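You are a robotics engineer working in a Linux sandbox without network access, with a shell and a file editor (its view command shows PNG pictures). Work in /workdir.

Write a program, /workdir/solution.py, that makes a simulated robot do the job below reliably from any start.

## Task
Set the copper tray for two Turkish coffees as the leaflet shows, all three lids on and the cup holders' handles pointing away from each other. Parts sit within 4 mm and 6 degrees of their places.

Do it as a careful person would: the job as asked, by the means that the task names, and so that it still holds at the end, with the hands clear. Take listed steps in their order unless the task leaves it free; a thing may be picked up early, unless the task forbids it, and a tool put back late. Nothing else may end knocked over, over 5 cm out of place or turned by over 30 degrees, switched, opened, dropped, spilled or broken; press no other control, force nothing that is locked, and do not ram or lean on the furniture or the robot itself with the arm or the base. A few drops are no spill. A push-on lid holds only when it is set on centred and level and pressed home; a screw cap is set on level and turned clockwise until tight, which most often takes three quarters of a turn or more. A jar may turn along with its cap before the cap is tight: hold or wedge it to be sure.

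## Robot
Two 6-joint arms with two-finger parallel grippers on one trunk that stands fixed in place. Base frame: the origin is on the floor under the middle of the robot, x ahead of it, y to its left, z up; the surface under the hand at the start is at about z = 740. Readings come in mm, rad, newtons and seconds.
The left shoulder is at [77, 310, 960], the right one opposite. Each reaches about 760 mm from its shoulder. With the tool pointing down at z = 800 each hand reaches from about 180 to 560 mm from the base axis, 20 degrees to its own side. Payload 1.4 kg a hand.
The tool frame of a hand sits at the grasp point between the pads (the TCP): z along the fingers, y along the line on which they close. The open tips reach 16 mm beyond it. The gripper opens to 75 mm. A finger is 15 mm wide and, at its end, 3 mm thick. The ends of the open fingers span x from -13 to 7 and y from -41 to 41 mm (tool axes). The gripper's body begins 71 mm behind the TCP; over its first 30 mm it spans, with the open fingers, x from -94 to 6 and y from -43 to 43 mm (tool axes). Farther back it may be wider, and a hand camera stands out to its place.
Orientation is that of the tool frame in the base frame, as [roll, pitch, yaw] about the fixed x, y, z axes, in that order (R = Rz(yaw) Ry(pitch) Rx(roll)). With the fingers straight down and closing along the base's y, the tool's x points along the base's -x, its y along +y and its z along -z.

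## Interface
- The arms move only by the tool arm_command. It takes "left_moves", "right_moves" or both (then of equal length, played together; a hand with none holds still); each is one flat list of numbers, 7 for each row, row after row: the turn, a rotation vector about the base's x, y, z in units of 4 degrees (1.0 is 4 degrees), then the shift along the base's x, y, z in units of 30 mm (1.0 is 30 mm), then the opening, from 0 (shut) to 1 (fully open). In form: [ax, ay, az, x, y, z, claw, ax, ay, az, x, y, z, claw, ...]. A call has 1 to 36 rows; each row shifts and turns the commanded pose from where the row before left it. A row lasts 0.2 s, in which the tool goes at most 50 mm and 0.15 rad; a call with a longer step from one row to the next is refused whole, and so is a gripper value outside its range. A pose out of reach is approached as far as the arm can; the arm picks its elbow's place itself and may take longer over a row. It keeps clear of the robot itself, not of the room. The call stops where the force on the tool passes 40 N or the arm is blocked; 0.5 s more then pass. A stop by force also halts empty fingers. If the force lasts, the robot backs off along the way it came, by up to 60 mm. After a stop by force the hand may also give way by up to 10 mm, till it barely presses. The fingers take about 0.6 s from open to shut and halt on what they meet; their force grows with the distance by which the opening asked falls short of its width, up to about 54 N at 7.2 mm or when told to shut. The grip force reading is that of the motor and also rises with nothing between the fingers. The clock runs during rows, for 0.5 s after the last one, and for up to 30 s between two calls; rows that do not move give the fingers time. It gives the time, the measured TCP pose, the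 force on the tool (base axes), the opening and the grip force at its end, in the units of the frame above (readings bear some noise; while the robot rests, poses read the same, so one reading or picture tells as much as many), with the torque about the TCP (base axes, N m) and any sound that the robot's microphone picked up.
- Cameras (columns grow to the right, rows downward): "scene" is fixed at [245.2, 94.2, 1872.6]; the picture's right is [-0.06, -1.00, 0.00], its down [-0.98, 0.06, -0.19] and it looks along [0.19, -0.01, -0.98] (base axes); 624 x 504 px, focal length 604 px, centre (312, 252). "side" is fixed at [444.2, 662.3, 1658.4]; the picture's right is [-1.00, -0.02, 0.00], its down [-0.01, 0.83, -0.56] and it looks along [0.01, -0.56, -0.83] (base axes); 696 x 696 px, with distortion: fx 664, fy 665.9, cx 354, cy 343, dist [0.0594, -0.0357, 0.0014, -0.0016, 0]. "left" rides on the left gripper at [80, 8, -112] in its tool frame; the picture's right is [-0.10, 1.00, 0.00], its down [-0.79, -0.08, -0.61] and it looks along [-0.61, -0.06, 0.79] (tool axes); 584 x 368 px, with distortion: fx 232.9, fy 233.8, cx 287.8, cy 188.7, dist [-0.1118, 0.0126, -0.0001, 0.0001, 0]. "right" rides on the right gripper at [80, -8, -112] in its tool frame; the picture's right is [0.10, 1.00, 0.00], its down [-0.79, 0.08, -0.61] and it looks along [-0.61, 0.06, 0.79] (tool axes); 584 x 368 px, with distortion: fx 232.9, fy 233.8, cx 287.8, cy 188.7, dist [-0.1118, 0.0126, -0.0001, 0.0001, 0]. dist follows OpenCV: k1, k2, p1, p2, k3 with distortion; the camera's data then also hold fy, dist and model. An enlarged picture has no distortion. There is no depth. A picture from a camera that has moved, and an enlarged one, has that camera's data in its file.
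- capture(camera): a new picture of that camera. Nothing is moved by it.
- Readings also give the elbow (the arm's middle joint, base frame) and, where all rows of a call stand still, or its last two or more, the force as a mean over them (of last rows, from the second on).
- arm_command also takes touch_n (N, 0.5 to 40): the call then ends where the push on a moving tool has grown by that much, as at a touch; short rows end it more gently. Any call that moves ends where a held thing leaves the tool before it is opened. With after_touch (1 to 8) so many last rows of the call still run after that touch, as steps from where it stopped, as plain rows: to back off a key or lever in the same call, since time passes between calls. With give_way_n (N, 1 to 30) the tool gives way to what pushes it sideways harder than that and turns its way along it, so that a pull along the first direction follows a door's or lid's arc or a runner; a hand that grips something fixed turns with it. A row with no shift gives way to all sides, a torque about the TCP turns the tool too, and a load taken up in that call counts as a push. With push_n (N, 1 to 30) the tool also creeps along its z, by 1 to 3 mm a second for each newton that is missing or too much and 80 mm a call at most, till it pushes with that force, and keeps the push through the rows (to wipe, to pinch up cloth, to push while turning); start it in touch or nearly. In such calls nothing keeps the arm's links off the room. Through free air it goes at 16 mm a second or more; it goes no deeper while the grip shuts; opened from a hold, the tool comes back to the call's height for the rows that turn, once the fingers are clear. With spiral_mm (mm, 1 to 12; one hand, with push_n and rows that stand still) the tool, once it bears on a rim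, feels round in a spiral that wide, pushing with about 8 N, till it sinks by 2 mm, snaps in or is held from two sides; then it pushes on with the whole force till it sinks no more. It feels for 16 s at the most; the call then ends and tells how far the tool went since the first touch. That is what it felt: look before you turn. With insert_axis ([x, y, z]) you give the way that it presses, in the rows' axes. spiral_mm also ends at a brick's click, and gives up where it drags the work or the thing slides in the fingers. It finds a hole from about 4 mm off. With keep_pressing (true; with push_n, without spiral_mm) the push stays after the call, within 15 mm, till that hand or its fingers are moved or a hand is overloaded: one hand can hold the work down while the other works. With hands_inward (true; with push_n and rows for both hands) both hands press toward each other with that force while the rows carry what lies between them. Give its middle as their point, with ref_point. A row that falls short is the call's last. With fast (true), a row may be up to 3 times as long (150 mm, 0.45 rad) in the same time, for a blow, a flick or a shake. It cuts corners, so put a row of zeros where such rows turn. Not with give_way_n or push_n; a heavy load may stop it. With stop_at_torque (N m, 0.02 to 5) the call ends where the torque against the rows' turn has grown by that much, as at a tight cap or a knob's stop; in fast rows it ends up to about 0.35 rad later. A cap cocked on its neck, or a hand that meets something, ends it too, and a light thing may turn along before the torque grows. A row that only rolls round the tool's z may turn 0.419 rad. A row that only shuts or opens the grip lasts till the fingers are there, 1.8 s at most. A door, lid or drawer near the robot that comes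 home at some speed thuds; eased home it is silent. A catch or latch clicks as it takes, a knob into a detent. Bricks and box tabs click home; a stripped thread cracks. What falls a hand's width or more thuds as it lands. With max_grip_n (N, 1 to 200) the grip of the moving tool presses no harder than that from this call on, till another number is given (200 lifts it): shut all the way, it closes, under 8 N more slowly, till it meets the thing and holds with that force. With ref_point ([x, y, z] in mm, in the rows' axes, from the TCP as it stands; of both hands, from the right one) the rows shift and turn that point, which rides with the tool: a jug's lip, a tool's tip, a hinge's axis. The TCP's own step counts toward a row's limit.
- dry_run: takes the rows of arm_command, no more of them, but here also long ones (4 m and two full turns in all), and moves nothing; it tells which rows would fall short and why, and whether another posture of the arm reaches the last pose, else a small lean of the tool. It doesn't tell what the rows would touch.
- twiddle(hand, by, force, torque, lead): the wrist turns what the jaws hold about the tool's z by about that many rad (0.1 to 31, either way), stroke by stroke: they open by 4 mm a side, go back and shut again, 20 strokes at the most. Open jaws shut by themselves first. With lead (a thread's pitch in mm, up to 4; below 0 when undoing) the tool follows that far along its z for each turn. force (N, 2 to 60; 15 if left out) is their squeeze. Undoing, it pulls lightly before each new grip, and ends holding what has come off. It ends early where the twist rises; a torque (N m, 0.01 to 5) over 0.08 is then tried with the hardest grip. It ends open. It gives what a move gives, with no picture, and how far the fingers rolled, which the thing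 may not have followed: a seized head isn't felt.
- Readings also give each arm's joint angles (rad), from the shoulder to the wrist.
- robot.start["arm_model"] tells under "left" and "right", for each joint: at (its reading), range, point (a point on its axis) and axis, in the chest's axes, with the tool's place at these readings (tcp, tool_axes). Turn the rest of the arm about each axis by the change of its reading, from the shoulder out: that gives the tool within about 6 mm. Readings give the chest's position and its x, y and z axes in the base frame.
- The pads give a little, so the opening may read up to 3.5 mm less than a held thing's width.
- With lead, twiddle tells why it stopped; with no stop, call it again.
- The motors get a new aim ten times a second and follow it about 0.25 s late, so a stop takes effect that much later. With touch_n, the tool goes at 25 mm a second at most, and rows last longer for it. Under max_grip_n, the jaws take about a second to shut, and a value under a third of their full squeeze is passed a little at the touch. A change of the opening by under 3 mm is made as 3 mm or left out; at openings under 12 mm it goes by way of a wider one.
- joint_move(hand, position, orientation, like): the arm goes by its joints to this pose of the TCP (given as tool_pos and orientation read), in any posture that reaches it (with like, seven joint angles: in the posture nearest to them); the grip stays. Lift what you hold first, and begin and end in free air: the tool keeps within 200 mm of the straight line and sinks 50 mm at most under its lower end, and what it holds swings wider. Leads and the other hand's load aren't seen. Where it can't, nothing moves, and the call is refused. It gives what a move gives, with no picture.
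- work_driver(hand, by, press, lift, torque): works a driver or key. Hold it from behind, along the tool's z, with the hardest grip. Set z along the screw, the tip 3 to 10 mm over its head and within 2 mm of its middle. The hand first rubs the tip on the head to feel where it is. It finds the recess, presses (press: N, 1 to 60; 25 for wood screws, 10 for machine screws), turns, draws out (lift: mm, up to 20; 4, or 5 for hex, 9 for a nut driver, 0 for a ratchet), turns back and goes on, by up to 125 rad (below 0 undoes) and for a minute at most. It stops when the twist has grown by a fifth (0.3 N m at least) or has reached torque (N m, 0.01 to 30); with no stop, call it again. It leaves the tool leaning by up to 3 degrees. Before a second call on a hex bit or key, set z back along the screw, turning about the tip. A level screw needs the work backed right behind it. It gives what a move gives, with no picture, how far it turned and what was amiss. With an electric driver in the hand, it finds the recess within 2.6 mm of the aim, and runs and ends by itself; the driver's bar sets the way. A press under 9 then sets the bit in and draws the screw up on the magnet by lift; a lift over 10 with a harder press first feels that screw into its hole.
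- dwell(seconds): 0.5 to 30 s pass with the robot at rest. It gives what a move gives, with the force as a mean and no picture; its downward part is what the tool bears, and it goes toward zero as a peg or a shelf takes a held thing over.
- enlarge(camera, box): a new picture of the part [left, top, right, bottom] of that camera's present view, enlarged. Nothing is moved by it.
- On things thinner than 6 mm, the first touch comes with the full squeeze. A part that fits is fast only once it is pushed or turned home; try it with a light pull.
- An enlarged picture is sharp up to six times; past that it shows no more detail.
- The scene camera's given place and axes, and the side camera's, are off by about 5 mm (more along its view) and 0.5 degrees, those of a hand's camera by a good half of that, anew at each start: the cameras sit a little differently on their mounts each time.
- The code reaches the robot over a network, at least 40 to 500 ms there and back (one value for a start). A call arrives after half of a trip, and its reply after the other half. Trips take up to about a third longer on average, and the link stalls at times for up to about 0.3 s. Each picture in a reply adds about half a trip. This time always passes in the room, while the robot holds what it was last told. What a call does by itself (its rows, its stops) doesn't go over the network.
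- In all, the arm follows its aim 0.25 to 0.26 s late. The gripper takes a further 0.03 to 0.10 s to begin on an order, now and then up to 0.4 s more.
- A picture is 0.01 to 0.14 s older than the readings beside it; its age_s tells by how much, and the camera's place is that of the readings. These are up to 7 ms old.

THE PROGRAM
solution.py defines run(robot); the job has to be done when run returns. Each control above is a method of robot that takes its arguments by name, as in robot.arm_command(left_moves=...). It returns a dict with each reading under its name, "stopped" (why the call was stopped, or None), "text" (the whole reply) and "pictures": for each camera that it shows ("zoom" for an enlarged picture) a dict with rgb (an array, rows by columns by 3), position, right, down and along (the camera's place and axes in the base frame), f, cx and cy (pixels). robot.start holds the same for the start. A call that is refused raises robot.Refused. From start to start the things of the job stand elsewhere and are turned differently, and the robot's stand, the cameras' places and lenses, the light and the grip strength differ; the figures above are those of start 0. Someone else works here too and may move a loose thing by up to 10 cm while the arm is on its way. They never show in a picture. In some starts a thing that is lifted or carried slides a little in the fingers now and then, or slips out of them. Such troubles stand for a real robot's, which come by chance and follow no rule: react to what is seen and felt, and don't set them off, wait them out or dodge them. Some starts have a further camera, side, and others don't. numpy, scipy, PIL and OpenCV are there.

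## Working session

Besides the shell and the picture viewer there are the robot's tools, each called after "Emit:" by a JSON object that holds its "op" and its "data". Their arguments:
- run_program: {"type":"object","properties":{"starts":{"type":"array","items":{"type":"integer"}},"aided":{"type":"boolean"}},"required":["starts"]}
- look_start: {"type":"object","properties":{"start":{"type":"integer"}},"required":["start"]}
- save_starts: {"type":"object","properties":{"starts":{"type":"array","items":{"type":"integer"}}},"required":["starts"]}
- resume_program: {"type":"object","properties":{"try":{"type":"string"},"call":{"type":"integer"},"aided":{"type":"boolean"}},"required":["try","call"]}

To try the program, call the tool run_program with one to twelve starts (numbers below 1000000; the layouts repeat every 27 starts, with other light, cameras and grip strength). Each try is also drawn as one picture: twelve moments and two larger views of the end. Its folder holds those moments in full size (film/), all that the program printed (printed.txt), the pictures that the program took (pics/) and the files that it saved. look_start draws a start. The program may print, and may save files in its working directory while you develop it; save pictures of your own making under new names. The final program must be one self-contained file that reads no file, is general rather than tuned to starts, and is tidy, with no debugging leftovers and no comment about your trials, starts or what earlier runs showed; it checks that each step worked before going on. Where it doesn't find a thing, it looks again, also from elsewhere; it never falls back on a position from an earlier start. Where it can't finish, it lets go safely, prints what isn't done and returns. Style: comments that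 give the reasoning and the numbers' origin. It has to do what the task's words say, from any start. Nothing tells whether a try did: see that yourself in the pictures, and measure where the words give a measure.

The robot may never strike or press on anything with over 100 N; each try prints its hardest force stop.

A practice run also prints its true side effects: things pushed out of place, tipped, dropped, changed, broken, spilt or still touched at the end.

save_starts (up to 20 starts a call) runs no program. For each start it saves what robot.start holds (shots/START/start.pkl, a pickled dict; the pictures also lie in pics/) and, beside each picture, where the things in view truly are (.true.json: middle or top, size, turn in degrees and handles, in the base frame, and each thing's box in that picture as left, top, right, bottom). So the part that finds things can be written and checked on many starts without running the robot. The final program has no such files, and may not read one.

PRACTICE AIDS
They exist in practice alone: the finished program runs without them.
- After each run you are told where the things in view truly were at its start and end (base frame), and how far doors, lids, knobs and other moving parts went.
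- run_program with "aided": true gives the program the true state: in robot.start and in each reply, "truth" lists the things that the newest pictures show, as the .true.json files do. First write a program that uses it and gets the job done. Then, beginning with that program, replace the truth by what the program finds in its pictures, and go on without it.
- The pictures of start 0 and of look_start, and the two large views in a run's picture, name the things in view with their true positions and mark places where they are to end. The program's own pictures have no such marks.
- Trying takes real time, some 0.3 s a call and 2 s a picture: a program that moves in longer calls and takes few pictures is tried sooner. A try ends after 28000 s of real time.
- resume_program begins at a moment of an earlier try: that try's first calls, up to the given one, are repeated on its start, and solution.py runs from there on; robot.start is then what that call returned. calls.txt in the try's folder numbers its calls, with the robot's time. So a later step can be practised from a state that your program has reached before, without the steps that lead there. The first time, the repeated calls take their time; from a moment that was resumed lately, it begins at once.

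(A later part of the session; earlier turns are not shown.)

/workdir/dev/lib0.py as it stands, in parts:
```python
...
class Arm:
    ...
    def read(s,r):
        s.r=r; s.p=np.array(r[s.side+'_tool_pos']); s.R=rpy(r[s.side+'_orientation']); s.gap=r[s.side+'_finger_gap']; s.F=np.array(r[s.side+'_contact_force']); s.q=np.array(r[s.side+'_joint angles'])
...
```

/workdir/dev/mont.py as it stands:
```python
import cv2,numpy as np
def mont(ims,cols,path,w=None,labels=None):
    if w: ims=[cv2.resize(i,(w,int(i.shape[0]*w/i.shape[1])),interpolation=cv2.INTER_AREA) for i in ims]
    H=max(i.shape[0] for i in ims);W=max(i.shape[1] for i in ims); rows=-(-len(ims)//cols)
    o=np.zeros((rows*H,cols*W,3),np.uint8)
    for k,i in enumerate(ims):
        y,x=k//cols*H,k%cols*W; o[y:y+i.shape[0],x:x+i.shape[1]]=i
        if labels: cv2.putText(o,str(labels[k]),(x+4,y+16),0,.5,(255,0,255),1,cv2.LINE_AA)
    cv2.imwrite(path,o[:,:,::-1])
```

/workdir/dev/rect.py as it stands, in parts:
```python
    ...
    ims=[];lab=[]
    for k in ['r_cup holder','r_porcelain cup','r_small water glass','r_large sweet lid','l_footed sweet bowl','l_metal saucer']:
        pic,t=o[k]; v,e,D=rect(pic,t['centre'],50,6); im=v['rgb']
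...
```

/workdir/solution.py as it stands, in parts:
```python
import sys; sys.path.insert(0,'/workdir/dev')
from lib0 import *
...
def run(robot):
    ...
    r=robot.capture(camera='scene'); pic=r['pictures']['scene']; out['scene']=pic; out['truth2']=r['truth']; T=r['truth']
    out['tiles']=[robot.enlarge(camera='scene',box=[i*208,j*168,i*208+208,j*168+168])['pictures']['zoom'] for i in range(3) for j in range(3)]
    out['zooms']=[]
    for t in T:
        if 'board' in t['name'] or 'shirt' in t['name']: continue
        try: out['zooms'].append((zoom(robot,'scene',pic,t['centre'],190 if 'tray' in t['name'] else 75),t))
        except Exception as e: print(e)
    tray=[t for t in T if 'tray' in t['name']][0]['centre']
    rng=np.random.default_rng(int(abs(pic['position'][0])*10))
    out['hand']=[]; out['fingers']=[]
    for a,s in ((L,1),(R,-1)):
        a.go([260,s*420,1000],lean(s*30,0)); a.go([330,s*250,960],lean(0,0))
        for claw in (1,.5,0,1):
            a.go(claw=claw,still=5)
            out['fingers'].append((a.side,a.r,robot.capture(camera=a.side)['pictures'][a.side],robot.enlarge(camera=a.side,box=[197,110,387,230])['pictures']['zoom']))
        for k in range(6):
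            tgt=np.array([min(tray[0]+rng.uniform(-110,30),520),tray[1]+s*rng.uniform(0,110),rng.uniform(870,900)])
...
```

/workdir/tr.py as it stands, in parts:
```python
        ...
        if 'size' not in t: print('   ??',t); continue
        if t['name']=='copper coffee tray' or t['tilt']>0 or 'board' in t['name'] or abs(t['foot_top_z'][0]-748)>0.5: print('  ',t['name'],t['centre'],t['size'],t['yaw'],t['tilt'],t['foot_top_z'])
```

View /workdir/pics/a.png

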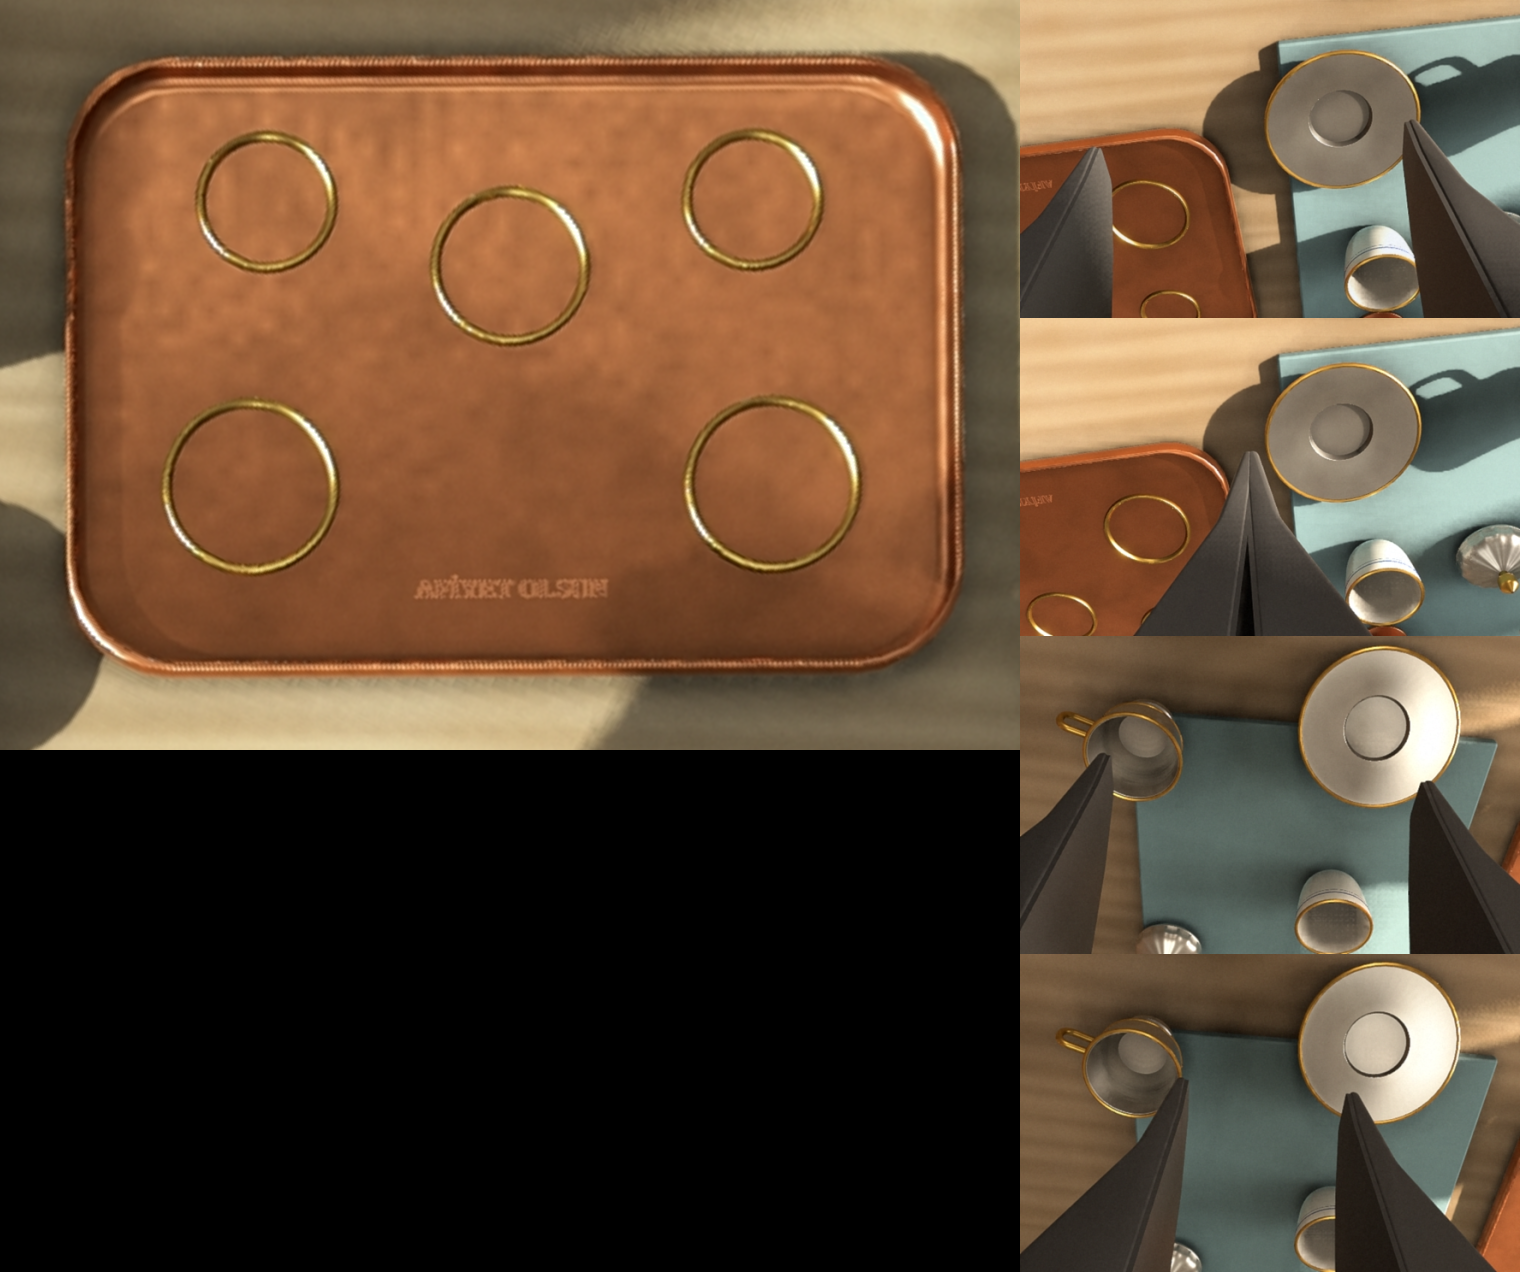

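```bash
mkdir -p /workdir/parts; cd /workdir; cat > parts/p0_head.py <<'E'
"""Sets the copper tray for two Turkish coffees, in the order of the leaflet.

Every part is a body of revolution with gold rims or a gold knob, so it is found by
laying the edges of its known shape onto the pictures.  The scene camera gives a map
of the table.  The hand's camera then sees the part, the fingers and the seat in one
picture, which takes the arm's own errors out of each grasp and each setting down.
Lengths are in mm, angles in rad unless a name or a comment says degrees.
"""
import math

import cv2
import numpy as np
from scipy.spatial.transform import Rotation

TABLE = 740.0            # height of the table top, from the robot's data sheet
BOARD = 8.0              # thickness of the two boards that the parts wait on
UP = np.array([0.0, 0.0, 1.0])


# ------------------------------------------------------------------ small geometry

def unit(v):
    v = np.asarray(v, float)
    return v / np.maximum(np.linalg.norm(v, axis=-1, keepdims=True), 1e-12)


def turn(vector):
    """Rotation matrix of a rotation vector."""
    return cv2.Rodrigues(np.asarray(vector, float))[0]


def turn_of(matrix):
    """Rotation vector of a rotation matrix."""
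    return Rotation.from_matrix(matrix).as_rotvec()


def about_z(angle):
    c, s = math.cos(angle), math.sin(angle)
    return np.array([[c, -s, 0.0], [s, c, 0.0], [0.0, 0.0, 1.0]])


def swing(a, b):
    """The least rotation that takes the unit vector a to b."""
    axis = np.cross(a, b)
    sine = np.linalg.norm(axis)
    if sine < 1e-9:
        axis = np.cross(a, [1.0, 0.0, 0.0] if abs(a[0]) < 0.9 else [0.0, 1.0, 0.0])
    return turn(unit(axis) * math.atan2(sine, np.dot(a, b)))


def degrees_between(a, b):
    return math.degrees(math.acos(np.clip(np.dot(a, b), -1.0, 1.0)))


def wrap(angle):
    return (angle + math.pi) % (2 * math.pi) - math.pi


def direction(azimuth, from_up):
    s = math.sin(from_up)
    return np.array([s * math.cos(azimuth), s * math.sin(azimuth), math.cos(from_up)])


class Pose:
    """A frame: origin p and axes R (as columns)."""

    def __init__(self, p=(0.0, 0.0, 0.0), R=np.eye(3)):
        self.p, self.R = np.array(p, float), np.array(R, float)

    def __mul__(self, other):
        return Pose(self.p + self.R @ other.p, self.R @ other.R)

    def inverse(self):
        return Pose(-self.R.T @ self.p, self.R.T)

    def out(self, points):
        """Points of this frame, in the outer frame."""
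        return np.asarray(points, float) @ self.R.T + self.p

    def into(self, points):
        """Points of the outer frame, in this frame."""
        return (np.asarray(points, float) - self.p) @ self.R

    def shifted(self, shift):
        return Pose(self.p + shift, self.R)

    def turned(self, R, pivot):
        return Pose(pivot + R @ (self.p - pivot), R @ self.R)

    @property
    def axis(self):
        return self.R[:, 2]

    @property
    def yaw(self):
        return math.atan2(self.R[1, 0], self.R[0, 0])
E
cat > parts/p1_shapes.py <<'E'


# ------------------------------------------------------------------ the parts' shapes
# All sizes were measured in enlarged pictures.  A part's frame has its origin in the
# middle of its foot and z along its axis; a holder's handle lies along +x.

PLAIN, WIRE, GOLD_EDGE = 0, 1, 2     # an edge of any colour, a gold tube, a knob's outline


def circle(radius, z, step, middle=(0.0, 0.0)):
    """Points, tangents and outward normals round a level circle."""
    n = max(10, int(2 * math.pi * radius / step))
    a = (np.arange(n) + 0.5) * 2 * math.pi / n
    out = np.c_[np.cos(a), np.sin(a), np.zeros(n)]
    return out * radius + [*middle, z], np.c_[-out[:, 1], out[:, 0], np.zeros(n)], out


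def along_line(corners, step):
    """Evenly spaced points and tangents along a polygon line."""
    corners = np.asarray(corners, float)
    s = np.r_[0, np.cumsum(np.linalg.norm(np.diff(corners, axis=0), axis=1))]
    n = max(1, int(round(s[-1] / step)))
    at = (np.arange(n) + 0.5) * s[-1] / n
    k = np.searchsorted(s, at) - 1
    tangents = unit(corners[k + 1] - corners[k])
    return corners[k] + tangents * (at - s[k])[:, None], tangents


def edge_rows(points, tangents, normals, kind, width):
    """Edge samples as rows: point, tangent, outward normal, kind, half width."""
    n = len(points)
    return np.c_[points, tangents, normals, np.full(n, kind), np.full(n, width)]


class Shape:
    """A body of revolution.

    outline: (r, z) from the middle of the foot outward and up;  hollow: (r, z) of the
    inside, from the rim down;  wires: (r, z, tube radius) of gold rings;  creases:
    (r, z) of other circles that show;  knob: height from which the outline is gold.
    """

    def __init__(self, name, outline, hollow=(), wires=(), creases=(), knob=None,
                 handle=None, clear=False):
        self.name, self.wires, self.creases = name, wires, creases
        self.knob, self.handle, self.clear = knob, handle, clear
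        self.outline = np.array(outline, float)
        self.radius = max([self.outline[:, 0].max()] + [r + t for r, _, t in wires])
        self.height = max([self.outline[:, 1].max()] + [z + t for _, z, t in wires])
        self.foot = self.outline[1, 0]
        self.middle = np.array([0.0, 0.0, self.height / 2])
        self.bound = math.hypot(self.radius, self.height / 2)
        # Signed distance to the material over (r, z), in cells of a quarter mm.
        cut = np.array(list(outline) + list(hollow), float)
        solid = np.zeros((4 * 200, 4 * 120), np.uint8)
        cv2.fillPoly(solid, [np.round((cut + [0, 60]) * 4).astype(np.int32)], 1)
        for r, z, t in wires:
            cv2.circle(solid, (round(r * 4), round((z + 60) * 4)), round(t * 4), 1, -1)
        self.field = (cv2.distanceTransform(1 - solid, cv2.DIST_L2, 5)
                      - cv2.distanceTransform(solid, cv2.DIST_L2, 5)) / 4

    def distance(self, points):
        """Distance of points (own frame) from the body, negative inside it."""
        r = np.hypot(points[..., 0], points[..., 1])
        rows = np.clip((points[..., 2] + 60) * 4 + 0.5, 0, 799).astype(np.intp)
        return self.field[rows, np.minimum(r * 4 + 0.5, 479).astype(np.intp)]

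    def hides(self, points, eye):
        """Which of the points (own frame) the body hides from the eye."""
        hidden = np.zeros(len(points), bool)
        rays = unit(eye - points)
        nearest = np.sum((self.middle - points) * rays, axis=1)
        miss = np.linalg.norm(points + rays * nearest[:, None] - self.middle, axis=1)
        near = (miss < self.bound) & (nearest > -self.bound)
        if near.any() and not self.clear:
            s = nearest[near, None] + np.arange(-self.bound, self.bound, 1.0)
            d = self.distance(points[near, None] + rays[near, None] * s[..., None])
            hidden[near] = ((d < -0.6) & (s > 2.5)).any(axis=1)
        return hidden

    def edges(self, eye, step, with_handle=True):
        """The edges as seen from the eye (own frame), hidden ones included."""
        rows = [edge_rows(*circle(r, z, step), WIRE, t) for r, z, t in self.wires]
        rows += [edge_rows(*circle(r, z, step), PLAIN, 0) for r, z in self.creases]
        if self.handle is not None and with_handle:
            points, tangents = along_line(self.handle, step / 2)
            rows.append(edge_rows(points, tangents, 0 * points, WIRE, HANDLE_TUBE))
        line = self.outline
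        runs = unit(np.diff(line, axis=0))
        normals = np.c_[runs[:, 1], -runs[:, 0]]
        far, azimuth = max(math.hypot(eye[0], eye[1]), 1e-6), math.atan2(eye[1], eye[0])
        for k, (nr, nz) in enumerate(normals):
            gold = self.knob is not None and line[k, 1] >= self.knob
            kind, spacing = (GOLD_EDGE, step / 2.5) if gold else (PLAIN, step)
            # A cone shows its outline along the two lines where the rays graze it.
            if abs(nr) > 1e-3 and np.linalg.norm(line[k + 1] - line[k]) > 0.4 * spacing:
                r, z = along_line(line[k:k + 2], spacing)[0].T
                cosine = (r - nz * (eye[2] - z) / nr) / far
                seen = np.abs(cosine) < 1
                off = np.arccos(cosine[seen])
                a = azimuth + np.r_[off, -off]
                out = np.c_[np.cos(a), np.sin(a), 0 * a]
                r, z = np.tile(r[seen], 2)[:, None], np.tile(z[seen], 2)[:, None]
                rows.append(edge_rows(out * r + UP * z, out * runs[k, 0] + UP * runs[k, 1],
                                      out * nr + UP * nz, kind, 0))
            # A convex corner shows where only one of its two faces looks at the eye.
            if k and runs[k - 1, 0] * runs[k, 1] - runs[k - 1, 1] * runs[k, 0] > 0:
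                points, tangents, out = circle(*line[k], spacing)
                below, above = out * normals[k - 1, 0] + UP * normals[k - 1, 1], out * nr + UP * nz
                a = np.sum(below * (eye - points), axis=1)[:, None]
                b = np.sum(above * (eye - points), axis=1)[:, None]
                seen = (a * b < 0)[:, 0]
                rows.append(edge_rows(points[seen], tangents[seen],
                                      unit(below * np.abs(b) + above * np.abs(a))[seen], kind, 0))
        return np.vstack(rows)


HANDLE_TUBE = 2.0
HANDLE = ([(27.5, 0, 37.0)]
          + [(36.5 + 7 * math.sin(a), 0, 30.0 + 7 * math.cos(a)) for a in np.linspace(0, math.pi, 9)]
          + [(26.5, 0, 23.0)])

SAUCER = Shape('saucer', [(0, 0), (24.5, 0), (24.5, 4), (44, 13)],
               hollow=[(44, 14.6), (18.4, 8), (17.6, 3.5), (0, 3.5)],
               wires=[(44.0, 14.6, 1.0)], creases=[(18.4, 8.0)])
HOLDER = Shape('holder', [(0, 0), (16.5, 0), (16.5, 3), (6, 7), (6, 9), (23.8, 20.5), (25.8, 40.5)],
               hollow=[(23.5, 40.5), (21.5, 21), (12, 16), (0, 16)],
               wires=[(25.5, 41.0, 1.0), (23.9, 20.5, 0.6)], handle=HANDLE)
CUP = Shape('cup', [(0, 0), (13, 0), (17.5, 5), (20.5, 12), (22.5, 21), (24, 34), (24.9, 43.5)],
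            hollow=[(22.6, 43.5), (20, 21), (11, 4), (0, 4)], wires=[(24.5, 44.0, 1.0)])
GLASS = Shape('glass', [(0, 0), (19, 0), (22.8, 70.5)], hollow=[(20.5, 70.5), (17, 7), (0, 7)],
              wires=[(22.0, 71.0, 1.0), (22.0, 59.5, 0.5)], clear=True)
BOWL = Shape('bowl', [(0, 0), (22, 0), (22, 2.5), (6.7, 8), (6.7, 15), (27.5, 26), (28.8, 42.5)],
             hollow=[(26.5, 42.5), (25, 27), (0, 27)], wires=[(28.4, 43.0, 1.0)])
CUP_LID = Shape('cup lid', [(0, 0), (22, 0), (22, 3.5), (25.5, 3.5), (25.5, 5), (24.5, 9), (21.5, 14),
                            (13, 21), (2.8, 27), (2.8, 30.5), (5.9, 34), (5.9, 39), (1, 45), (0, 45)],
                knob=27)
BOWL_LID = Shape('bowl lid', [(0, 0), (26, 0), (26, 3.5), (30.5, 3.5), (30.5, 5), (29, 11), (26, 17),
                              (16, 27), (2.8, 38), (2.8, 41.5), (5.9, 45), (5.9, 50), (1, 56), (0, 56)],
                 knob=38)


class TrayShape:
    """The tray: x along its length, +y toward the glasses, origin on the table."""

    name, clear = 'tray', True
    half, corner, height, floor = np.array([150.0, 102.5]), 33.0, 14.0, 3.0
    middle = np.array([0.0, 0.0, 5.0])
    bound = 175.0
    # Middle and radius of the raised gold rings that take the feet.
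    rings = {'bowl': (0.0, 35.0, 25.3),
             'glass-': (-82.0, 56.0, 22.3), 'glass+': (82.0, 56.0, 22.3),
             'saucer-': (-87.0, -39.0, 28.2), 'saucer+': (87.0, -39.0, 28.2)}
    ring_z, ring_tube = 4.5, 1.5

    def edges(self, eye, step, with_handle=True):
        rows = [edge_rows(*circle(r, self.ring_z, step, (x, y)), WIRE, self.ring_tube)
                for x, y, r in self.rings.values()]
        # The rolled rim is a tube of 2 mm radius; only its outer side is a sure edge.
        line = []
        for k, signs in enumerate([(1, 1), (-1, 1), (-1, -1), (1, -1), (1, 1)]):
            for a in (k + np.linspace(0, 1, 7)[:1 if k == 4 else 7]) * math.pi / 2:
                xy = signs * (self.half - self.corner) + (self.corner - 2) * np.array([math.cos(a), math.sin(a)])
                line.append([*xy, self.height - 2])
        points, tangents = along_line(line, 3 * step)
        return np.vstack(rows + [edge_rows(points, tangents, np.cross(tangents, UP), PLAIN, 2.0)])

    def hides(self, points, eye):
        return np.zeros(len(points), bool)


TRAY = TrayShape()


class Thing:
    """A shape at a pose."""

    def __init__(self, shape, pose):
        self.shape, self.pose = shape, pose
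        self.score = 0.0

    @property
    def middle(self):
        return self.pose.out(self.shape.middle)

    @property
    def tilt(self):
        return degrees_between(self.pose.axis, UP)

    def hides(self, points, eye):
        return self.shape.hides(self.pose.into(points), self.pose.into(eye))

    def edges(self, eye, step, screens=(), with_handle=True):
        """The edges that the eye sees, in the base frame; screens may hide some."""
        rows = self.shape.edges(self.pose.into(eye), step, with_handle)
        rows[:, 0:3] = self.pose.out(rows[:, 0:3])
        rows[:, 3:6] = rows[:, 3:6] @ self.pose.R.T
        rows[:, 6:9] = rows[:, 6:9] @ self.pose.R.T
        rows = rows[np.abs(np.sum(rows[:, 3:6] * unit(eye - rows[:, :3]), axis=1)) < 0.97]
        for screen in [self] + [s for s in screens if s is not self]:
            rows = rows[~screen.hides(rows[:, :3] + 0.3 * rows[:, 6:9], eye)]
        return rows
E
cat > parts/p2_vision.py <<'E'


# ------------------------------------------------------------------ pictures and fitting

def channels(rgb):
    """Brightness, two hues and goldness.  They are logarithms, so that shade and a
    colour cast shift them evenly and leave the steps at edges as they are."""
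    r, g, b = cv2.split(np.log(rgb.astype(np.float32) + 12))
    gold = g - b - 0.5 * np.abs(r - g - 0.2)      # gold has r - g near 0.2, copper near 0.55
    return cv2.merge([(r + g + b) / 3, 1.5 * (r - g), 1.5 * (g - b), gold])


class View:
    """A picture with its camera; the pose's axes are right, down and along."""

    def __init__(self, picture, pose=None):
        axes = np.array([picture['right'], picture['down'], picture['along']]).T
        self.pose = pose or Pose(picture['position'], Rotation.from_matrix(axes).as_matrix())
        self.f = np.array([picture['f'], picture.get('fy', picture['f'])])
        self.centre = np.array([picture['cx'], picture['cy']])
        self.dist = picture.get('dist')
        self.rgb = picture['rgb']
        self.size = np.array(self.rgb.shape[1::-1])
        self.data = cv2.GaussianBlur(channels(self.rgb), (0, 0), 0.7)

    def project(self, points):
        """Pixel coordinates (from the picture's corner) and depths of points."""
        q = self.pose.into(np.atleast_2d(points))
        depth = np.maximum(q[:, 2], 1e-3)
        xy = np.clip(q[:, :2] / depth[:, None], -3, 3)
        if self.dist is not None:
            k1, k2, p1, p2, k3 = self.dist
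            x, y = xy.T
            r2 = x * x + y * y
            k = 1 + r2 * (k1 + r2 * (k2 + r2 * k3))
            xy = np.c_[x * k + 2 * p1 * x * y + p2 * (r2 + 2 * x * x),
                       y * k + p1 * (r2 + 2 * y * y) + 2 * p2 * x * y]
        return xy * self.f + self.centre, depth

    def shows(self, points, border=0.0):
        uv, depth = self.project(points)
        return (depth > 20) & np.all((uv > border) & (uv < self.size - border), axis=1)

    def sample(self, image, uv):
        uv = (uv - 0.5).astype(np.float32)
        return cv2.remap(image, uv[..., 0], uv[..., 1], cv2.INTER_LINEAR, borderMode=cv2.BORDER_REPLICATE)

    def across(self, rows):
        """For edge samples: pixels, the picture's normals there, and pixels per mm."""
        uv = self.project(rows[:, :3])[0]
        side = unit(np.cross(rows[:, 3:6], rows[:, :3] - self.pose.p))
        side *= np.where(np.sum(side * rows[:, 6:9], axis=1) < 0, -1, 1)[:, None]
        run = unit(self.project(rows[:, :3] + 0.1 * rows[:, 3:6])[0] - uv)
        normal = np.c_[run[:, 1], -run[:, 0]]
        scale = np.sum((self.project(rows[:, :3] + 0.1 * side)[0] - uv) * normal, axis=1) / 0.1
        return uv, normal * np.sign(scale)[:, None], np.maximum(np.abs(scale), 1e-3), side

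    def measure(self, rows, reach):
        """Looks across each edge sample, reach mm to either side.  Gives the direction of
        the look, the offsets (mm) and strengths (0 to 1) of the best three edges found,
        and the size of a pixel."""
        uv, normal, scale, side = self.across(rows)
        kind, width = rows[:, 9], rows[:, 10] * scale
        half = int(2 * (reach * np.median(scale) + width.max()) + 8)
        t = np.arange(-half, half + 1) * 0.5
        uv = uv + normal * (width * (kind == PLAIN))[:, None]
        line = uv[:, None] + normal[:, None] * t[:, None]
        run = 1.5 * np.c_[-normal[:, 1], normal[:, 0]][:, None]
        data = sum(self.sample(self.data, line + k * run) for k in (-1, 0, 1)) / 3
        slope = np.zeros_like(data)
        slope[:, 2:-2] = data[:, 4:] - data[:, :-4]
        plain = np.linalg.norm(slope[..., :3], axis=2)
        gold = np.ascontiguousarray(slope[..., 3])
        # A wire is a rise of goldness and a fall, its own width apart.
        column, row = np.meshgrid(np.arange(len(t)) + 0.5, np.arange(len(rows)) + 0.5)
        apart = 2 * np.hypot(width, 1.0)[:, None] - 0.3
        rise = np.maximum(self.sample(gold, np.dstack([column - apart, row])), 0)
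        fall = np.maximum(-self.sample(gold, np.dstack([column + apart, row])), 0)
        response = np.where(kind[:, None] == WIRE, np.sqrt(rise * fall),
                            np.where(kind[:, None] == PLAIN, plain, np.maximum(-gold, 0)))
        left, mid, right = response[:, :-2], response[:, 1:-1], response[:, 2:]
        offset = (t[1:-1] + 0.25 * (right - left) / np.maximum(2 * mid - left - right, 1e-6)) / scale[:, None]
        peak = (mid > left) & (mid >= right) & (np.abs(offset) < reach)
        strength = np.where(peak, mid * mid / (mid * mid + 0.08 ** 2), 0)    # grain stays under 0.04
        best = np.argsort(-strength * (1 - 0.4 * np.minimum(np.abs(offset) / reach, 1)), axis=1)[:, :3]
        return (side, np.take_along_axis(np.where(peak, offset, 0), best, 1),
                np.take_along_axis(strength, best, 1), 1 / scale)

    def facing(self, point, half, scale):
        """What a camera in the same place would show that looks straight at the point,
        half mm to each side of it at scale pixels per mm."""
        along = unit(point - self.pose.p)
        right = unit(np.cross(self.pose.R[:, 1], along))
        down = np.cross(along, right)
        n = int(half * scale)
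        x, y = np.meshgrid(*[(np.arange(2 * n) + 0.5 - n) / scale] * 2)
        points = point + x.reshape(-1, 1) * right + y.reshape(-1, 1) * down
        distance = np.linalg.norm(point - self.pose.p)
        blur = 0.4 * self.f[0] / distance / scale
        rgb = cv2.GaussianBlur(self.rgb, (0, 0), blur) if blur > 0.5 else self.rgb
        return View(dict(position=self.pose.p, right=right, down=down, along=along, f=distance * scale,
                         cx=n, cy=n, rgb=self.sample(rgb, self.project(points)[0].reshape(2 * n, 2 * n, 2))))


class Freedom:
    """Things or views that may move as one in a fit, and how far that is likely:
    mm level and up, degrees of tilt and of yaw about the pivot."""

    def __init__(self, members, pivot, level, up, tilt, yaw):
        self.members, self.pivot = members, np.array(pivot, float)
        self.spread = np.r_[level, level, up, np.radians([tilt, tilt, yaw])]
        self.moved = np.zeros(6)

    def apply(self, twist):
        R = turn(twist[3:])
        for member in self.members:
            member.pose = member.pose.turned(R, self.pivot).shifted(twist[:3])
        self.pivot = self.pivot + twist[:3]
        self.moved += twist


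def loose(thing, level=10.0, up=10.0, tilt=15.0, yaw=15.0):
    return Freedom([thing], thing.middle, level, up, tilt, yaw)


def fit(views, things, freedoms, reaches, screens=(), step=3.0, with_handle=True):
    """Moves the freedoms till the things' edges lie on those of the pictures.  Each round
    looks less far.  Sets each thing's score: the share of its edges that were found."""
    screens = list(screens)
    spread = np.concatenate([f.spread for f in freedoms])
    for reach in reaches:
        parts = []
        for index, thing in enumerate(things):
            rows = thing.edges(views[0].pose.p, step, screens, with_handle)
            for view in views:                      # the sharpest view comes first
                shown = view.shows(rows[:, :3], 5) if len(rows) else np.zeros(0, bool)
                seen, rows = rows[shown], rows[~shown]
                if len(seen) == 0:
                    continue
                side, offset, strength, pixel = view.measure(seen, reach)
                jacobian = np.hstack([((thing in f.members) - (view in f.members))
                                      * np.c_[side, np.cross(seen[:, :3] - f.pivot, side)] for f in freedoms])
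                parts.append((jacobian, offset, strength, pixel, seen[:, 9], np.full(len(seen), index)))
        for thing in things:
            thing.score = thing.gold = thing.seen = 0
        if not parts:
            return None
        jacobian, offset, strength, pixel, kind, owner = map(np.concatenate, zip(*parts))
        # An edge is good to half a pixel; the shapes to 0.15 mm at wires, 0.4 mm elsewhere.
        noise = np.hypot(0.5 * pixel, np.where(kind == PLAIN, 0.4, 0.15))
        moved = np.concatenate([f.moved for f in freedoms])
        twist = np.zeros(len(spread))
        for share in (0.6, 0.45, 0.3, 0.2, 0.12):
            sigma = np.hypot(share * reach, noise)[:, None]
            miss = offset - (jacobian @ twist)[:, None]
            weight = strength * np.exp(-0.5 * (miss / sigma) ** 2)
            weight /= weight.sum(axis=1, keepdims=True) + 0.15
            # Neighbouring samples share their errors: about six of them count as one.
            weight /= 6 * (noise[:, None] ** 2 + 0.25 * (sigma ** 2 - noise[:, None] ** 2))
            normal = jacobian.T @ (jacobian * weight.sum(axis=1)[:, None]) + np.diag(spread ** -2.0)
            twist = np.linalg.solve(normal, jacobian.T @ (weight * offset).sum(axis=1) - moved / spread ** 2)
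        for k, freedom in enumerate(freedoms):
            freedom.apply(twist[6 * k:6 * k + 6])
    miss = offset - (jacobian @ twist)[:, None]
    found = (strength * np.exp(-0.125 * (miss / noise[:, None]) ** 2)).max(axis=1)
    for index, thing in enumerate(things):
        own, gold = owner == index, (owner == index) & (kind != PLAIN)
        thing.seen = int(own.sum())
        thing.score = float(found[own].sum() / (own.sum() + 3))
        thing.gold = float(found[gold].sum() / (gold.sum() + 1))
    return np.sqrt(np.diag(np.linalg.inv(normal)))


class Finder:
    """Finds where in a view a set of edges fits, by adding up shifted maps of edges in
    each direction.  It is meant for views with about one pixel per mm."""

    def __init__(self, view):
        self.view, self.maps = view, {}

    def map(self, kind, sector):
        if (kind, sector) not in self.maps:
            data = self.view.data
            n = np.array([math.cos(sector * math.pi / 8), math.sin(sector * math.pi / 8)])

            def at(image, shift):
                return cv2.warpAffine(image, np.c_[np.eye(2), -shift], image.shape[1::-1],
                                      borderMode=cv2.BORDER_REPLICATE)
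            gold, run = np.ascontiguousarray(data[..., 3]), np.array([-n[1], n[0]])
            if kind == WIRE:
                value = gold - np.maximum(at(gold, 2.5 * n), at(gold, -2.5 * n))
                value -= 0.7 * np.maximum(gold - np.maximum(at(gold, 2.5 * run), at(gold, -2.5 * run)), 0)
            elif kind == GOLD_EDGE:
                value = 0.7 * (at(gold, -1.2 * n) - at(gold, 1.2 * n) - np.abs(at(gold, run) - at(gold, -run)))
            else:
                value = (np.linalg.norm((at(data, n) - at(data, -n))[..., :3], axis=2)
                         - np.linalg.norm((at(data, run) - at(data, -run))[..., :3], axis=2))
            value = np.maximum(value, 0) ** 2
            value = cv2.dilate(value / (value + 0.08 ** 2), np.ones((3, 3), np.uint8))
            value = cv2.GaussianBlur(value, (0, 0), 0.9)
            # Where edges are everywhere, as in print, one more of them tells little.
            self.maps[kind, sector] = value - 0.7 * cv2.blur(value, (21, 21))
        return self.maps[kind, sector]

    def scores(self, offsets, angles, kinds, border):
        """How well the edges (pixel offsets, normals' angles) fit at each pixel that is
        at least border away from the picture's sides."""
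        w, h = self.view.size - 2 * border
        total = np.zeros((h, w), np.float32)
        sectors = np.round(angles * 8 / math.pi).astype(int) % np.where(kinds == GOLD_EDGE, 16, 8)
        corners = np.clip(np.round(offsets).astype(int) + border, 0, 2 * border)
        for (x, y), kind, sector in zip(corners.tolist(), kinds.tolist(), sectors.tolist()):
            total += self.map(kind, sector)[y:y + h, x:x + w]
        return total / (len(kinds) + 4)
E
cat > dev/build.py <<'E'
import glob,sys
def source(upto=None):
    return ''.join(open(f).read() for f in sorted(glob.glob('/workdir/parts/p*.py')) if upto is None or f.split('/')[-1]<upto)
if __name__=='__main__':
    s=source(); open('/workdir/solution.py','w').write(s); print(len(s.splitlines()),'lines')
E
cat > dev/core.py <<'E'
import sys,pickle,glob,time; sys.path.insert(0,'/workdir/dev')
import build as _b
for _f in sorted(glob.glob('/workdir/parts/p*.py')): exec(compile(open(_f).read(),_f,'exec'),globals())
from mont import mont
np.set_printoptions(precision=2,suppress=True,linewidth=170)
NAMES={'metal saucer':SAUCER,'cup holder':HOLDER,'porcelain cup':CUP,'small cup lid':CUP_LID,'small water glass':GLASS,'footed sweet bowl':BOWL,'large sweet lid':BOWL_LID,'copper coffee tray':TRAY}
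def from_truth(t):
    sh=NAMES[t['name']]; R=about_z(np.radians(t['yaw'])); c=np.array(t['centre'])
    if sh is TRAY: return Thing(sh,Pose([c[0],c[1],740],R))
    if sh is HOLDER: c=c-R[:,0]*9.5
    return Thing(sh,Pose(c-[0,0,sh.height/2] if t['tilt'] else [c[0],c[1],t['foot_top_z'][0]],R))
def draw(view,things,screens=(),k=1,step=2.0,im=None):
    im=cv2.resize(view.rgb,None,fx=k,fy=k,interpolation=cv2.INTER_CUBIC) if im is None else im
    for t in things:
        rows=t.edges(view.pose.p,step,screens)
        if not len(rows): continue
        uv,n,sc,_=view.across(rows); uv=uv+n*(rows[:,10]*sc*(rows[:,9]==PLAIN))[:,None]
        for (u,v),kind,ok in zip(uv*k,rows[:,9],view.shows(rows[:,:3])):
            if ok: cv2.circle(im,(int((u-.5)*16),int((v-.5)*16)),14,[(0,255,0),(0,0,255),(255,0,255)][int(kind)],-1,cv2.LINE_AA,4)
    return im
E
cat > dev/t2.py <<'E'
from core import *
ims=[]
o=pickle.load(open('/workdir/runs/005_start2/out.pkl','rb'))
for k in ['side_metal saucer','side_cup holder','side_porcelain cup','side_small cup lid','side_small water glass','side_footed sweet bowl','side_large sweet lid','r_large sweet lid','r_cup holder']:
    pic,t=o[k]; v=View(pic); th=from_truth(t)
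    # coarse shift
    f=v.facing(th.middle,80,1.0); F=Finder(f); rows=th.edges(f.pose.p,4); uv,n,_,_=f.across(rows)
    S=F.scores(uv-f.centre,np.arctan2(n[:,1],n[:,0]),rows[:,9].astype(int),50); y,x=np.unravel_index(S.argmax(),S.shape)
    th.pose=th.pose.shifted(f.pose.R[:,:2]@[x-30,y-30]); p0=th.middle
    t0=time.time(); sd=fit([v],[th],[loose(th,10,10,2,10)],[4,2,1.5,1]); 
    print(k,S.max().round(2),x-30,y-30,th.middle-p0,round(th.tilt,1),round(th.score,2),round(th.gold,2),th.seen,round(time.time()-t0,3))
    ims.append(draw(v.facing(th.middle,48,6),[th]))
mont(ims,3,'/workdir/pics/a.png')
E
cd dev; python3 t2.py
```

```text
side_metal saucer 0.58 -5 2 [ 8.34 -7.72  8.66] 0.3 0.7 0.74 130 0.017
side_cup holder 0.54 -5 0 [-9.06 11.57 -9.63] 1.8 0.54 0.41 175 0.024
side_porcelain cup 0.61 -5 1 [ 1.1  -0.2   0.17] 0.6 0.74 0.77 96 0.016
side_small cup lid 0.55 -5 2 [-0.23  1.14  0.83] 4.2 0.66 0.55 122 0.016
side_small water glass 0.57 -5 1 [-0.27  1.83 -1.52] 0.1 0.74 0.7 159 0.014
side_footed sweet bowl 0.56 -5 1 [ 2.78 -2.78  2.7 ] 0.6 0.71 0.51 130 0.013
side_large sweet lid 0.54 -4 2 [-1.15  1.06 -0.26] 4.4 0.76 0.57 107 0.015
r_large sweet lid 0.4 -1 -8 [ 8.79  1.98 -0.88] 0.9 0.55 0.74 132 0.017
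r_cup holder 0.51 -2 -1 [ 5.43  0.49 -1.7 ] 1.3 0.55 0.48 177 0.018
```

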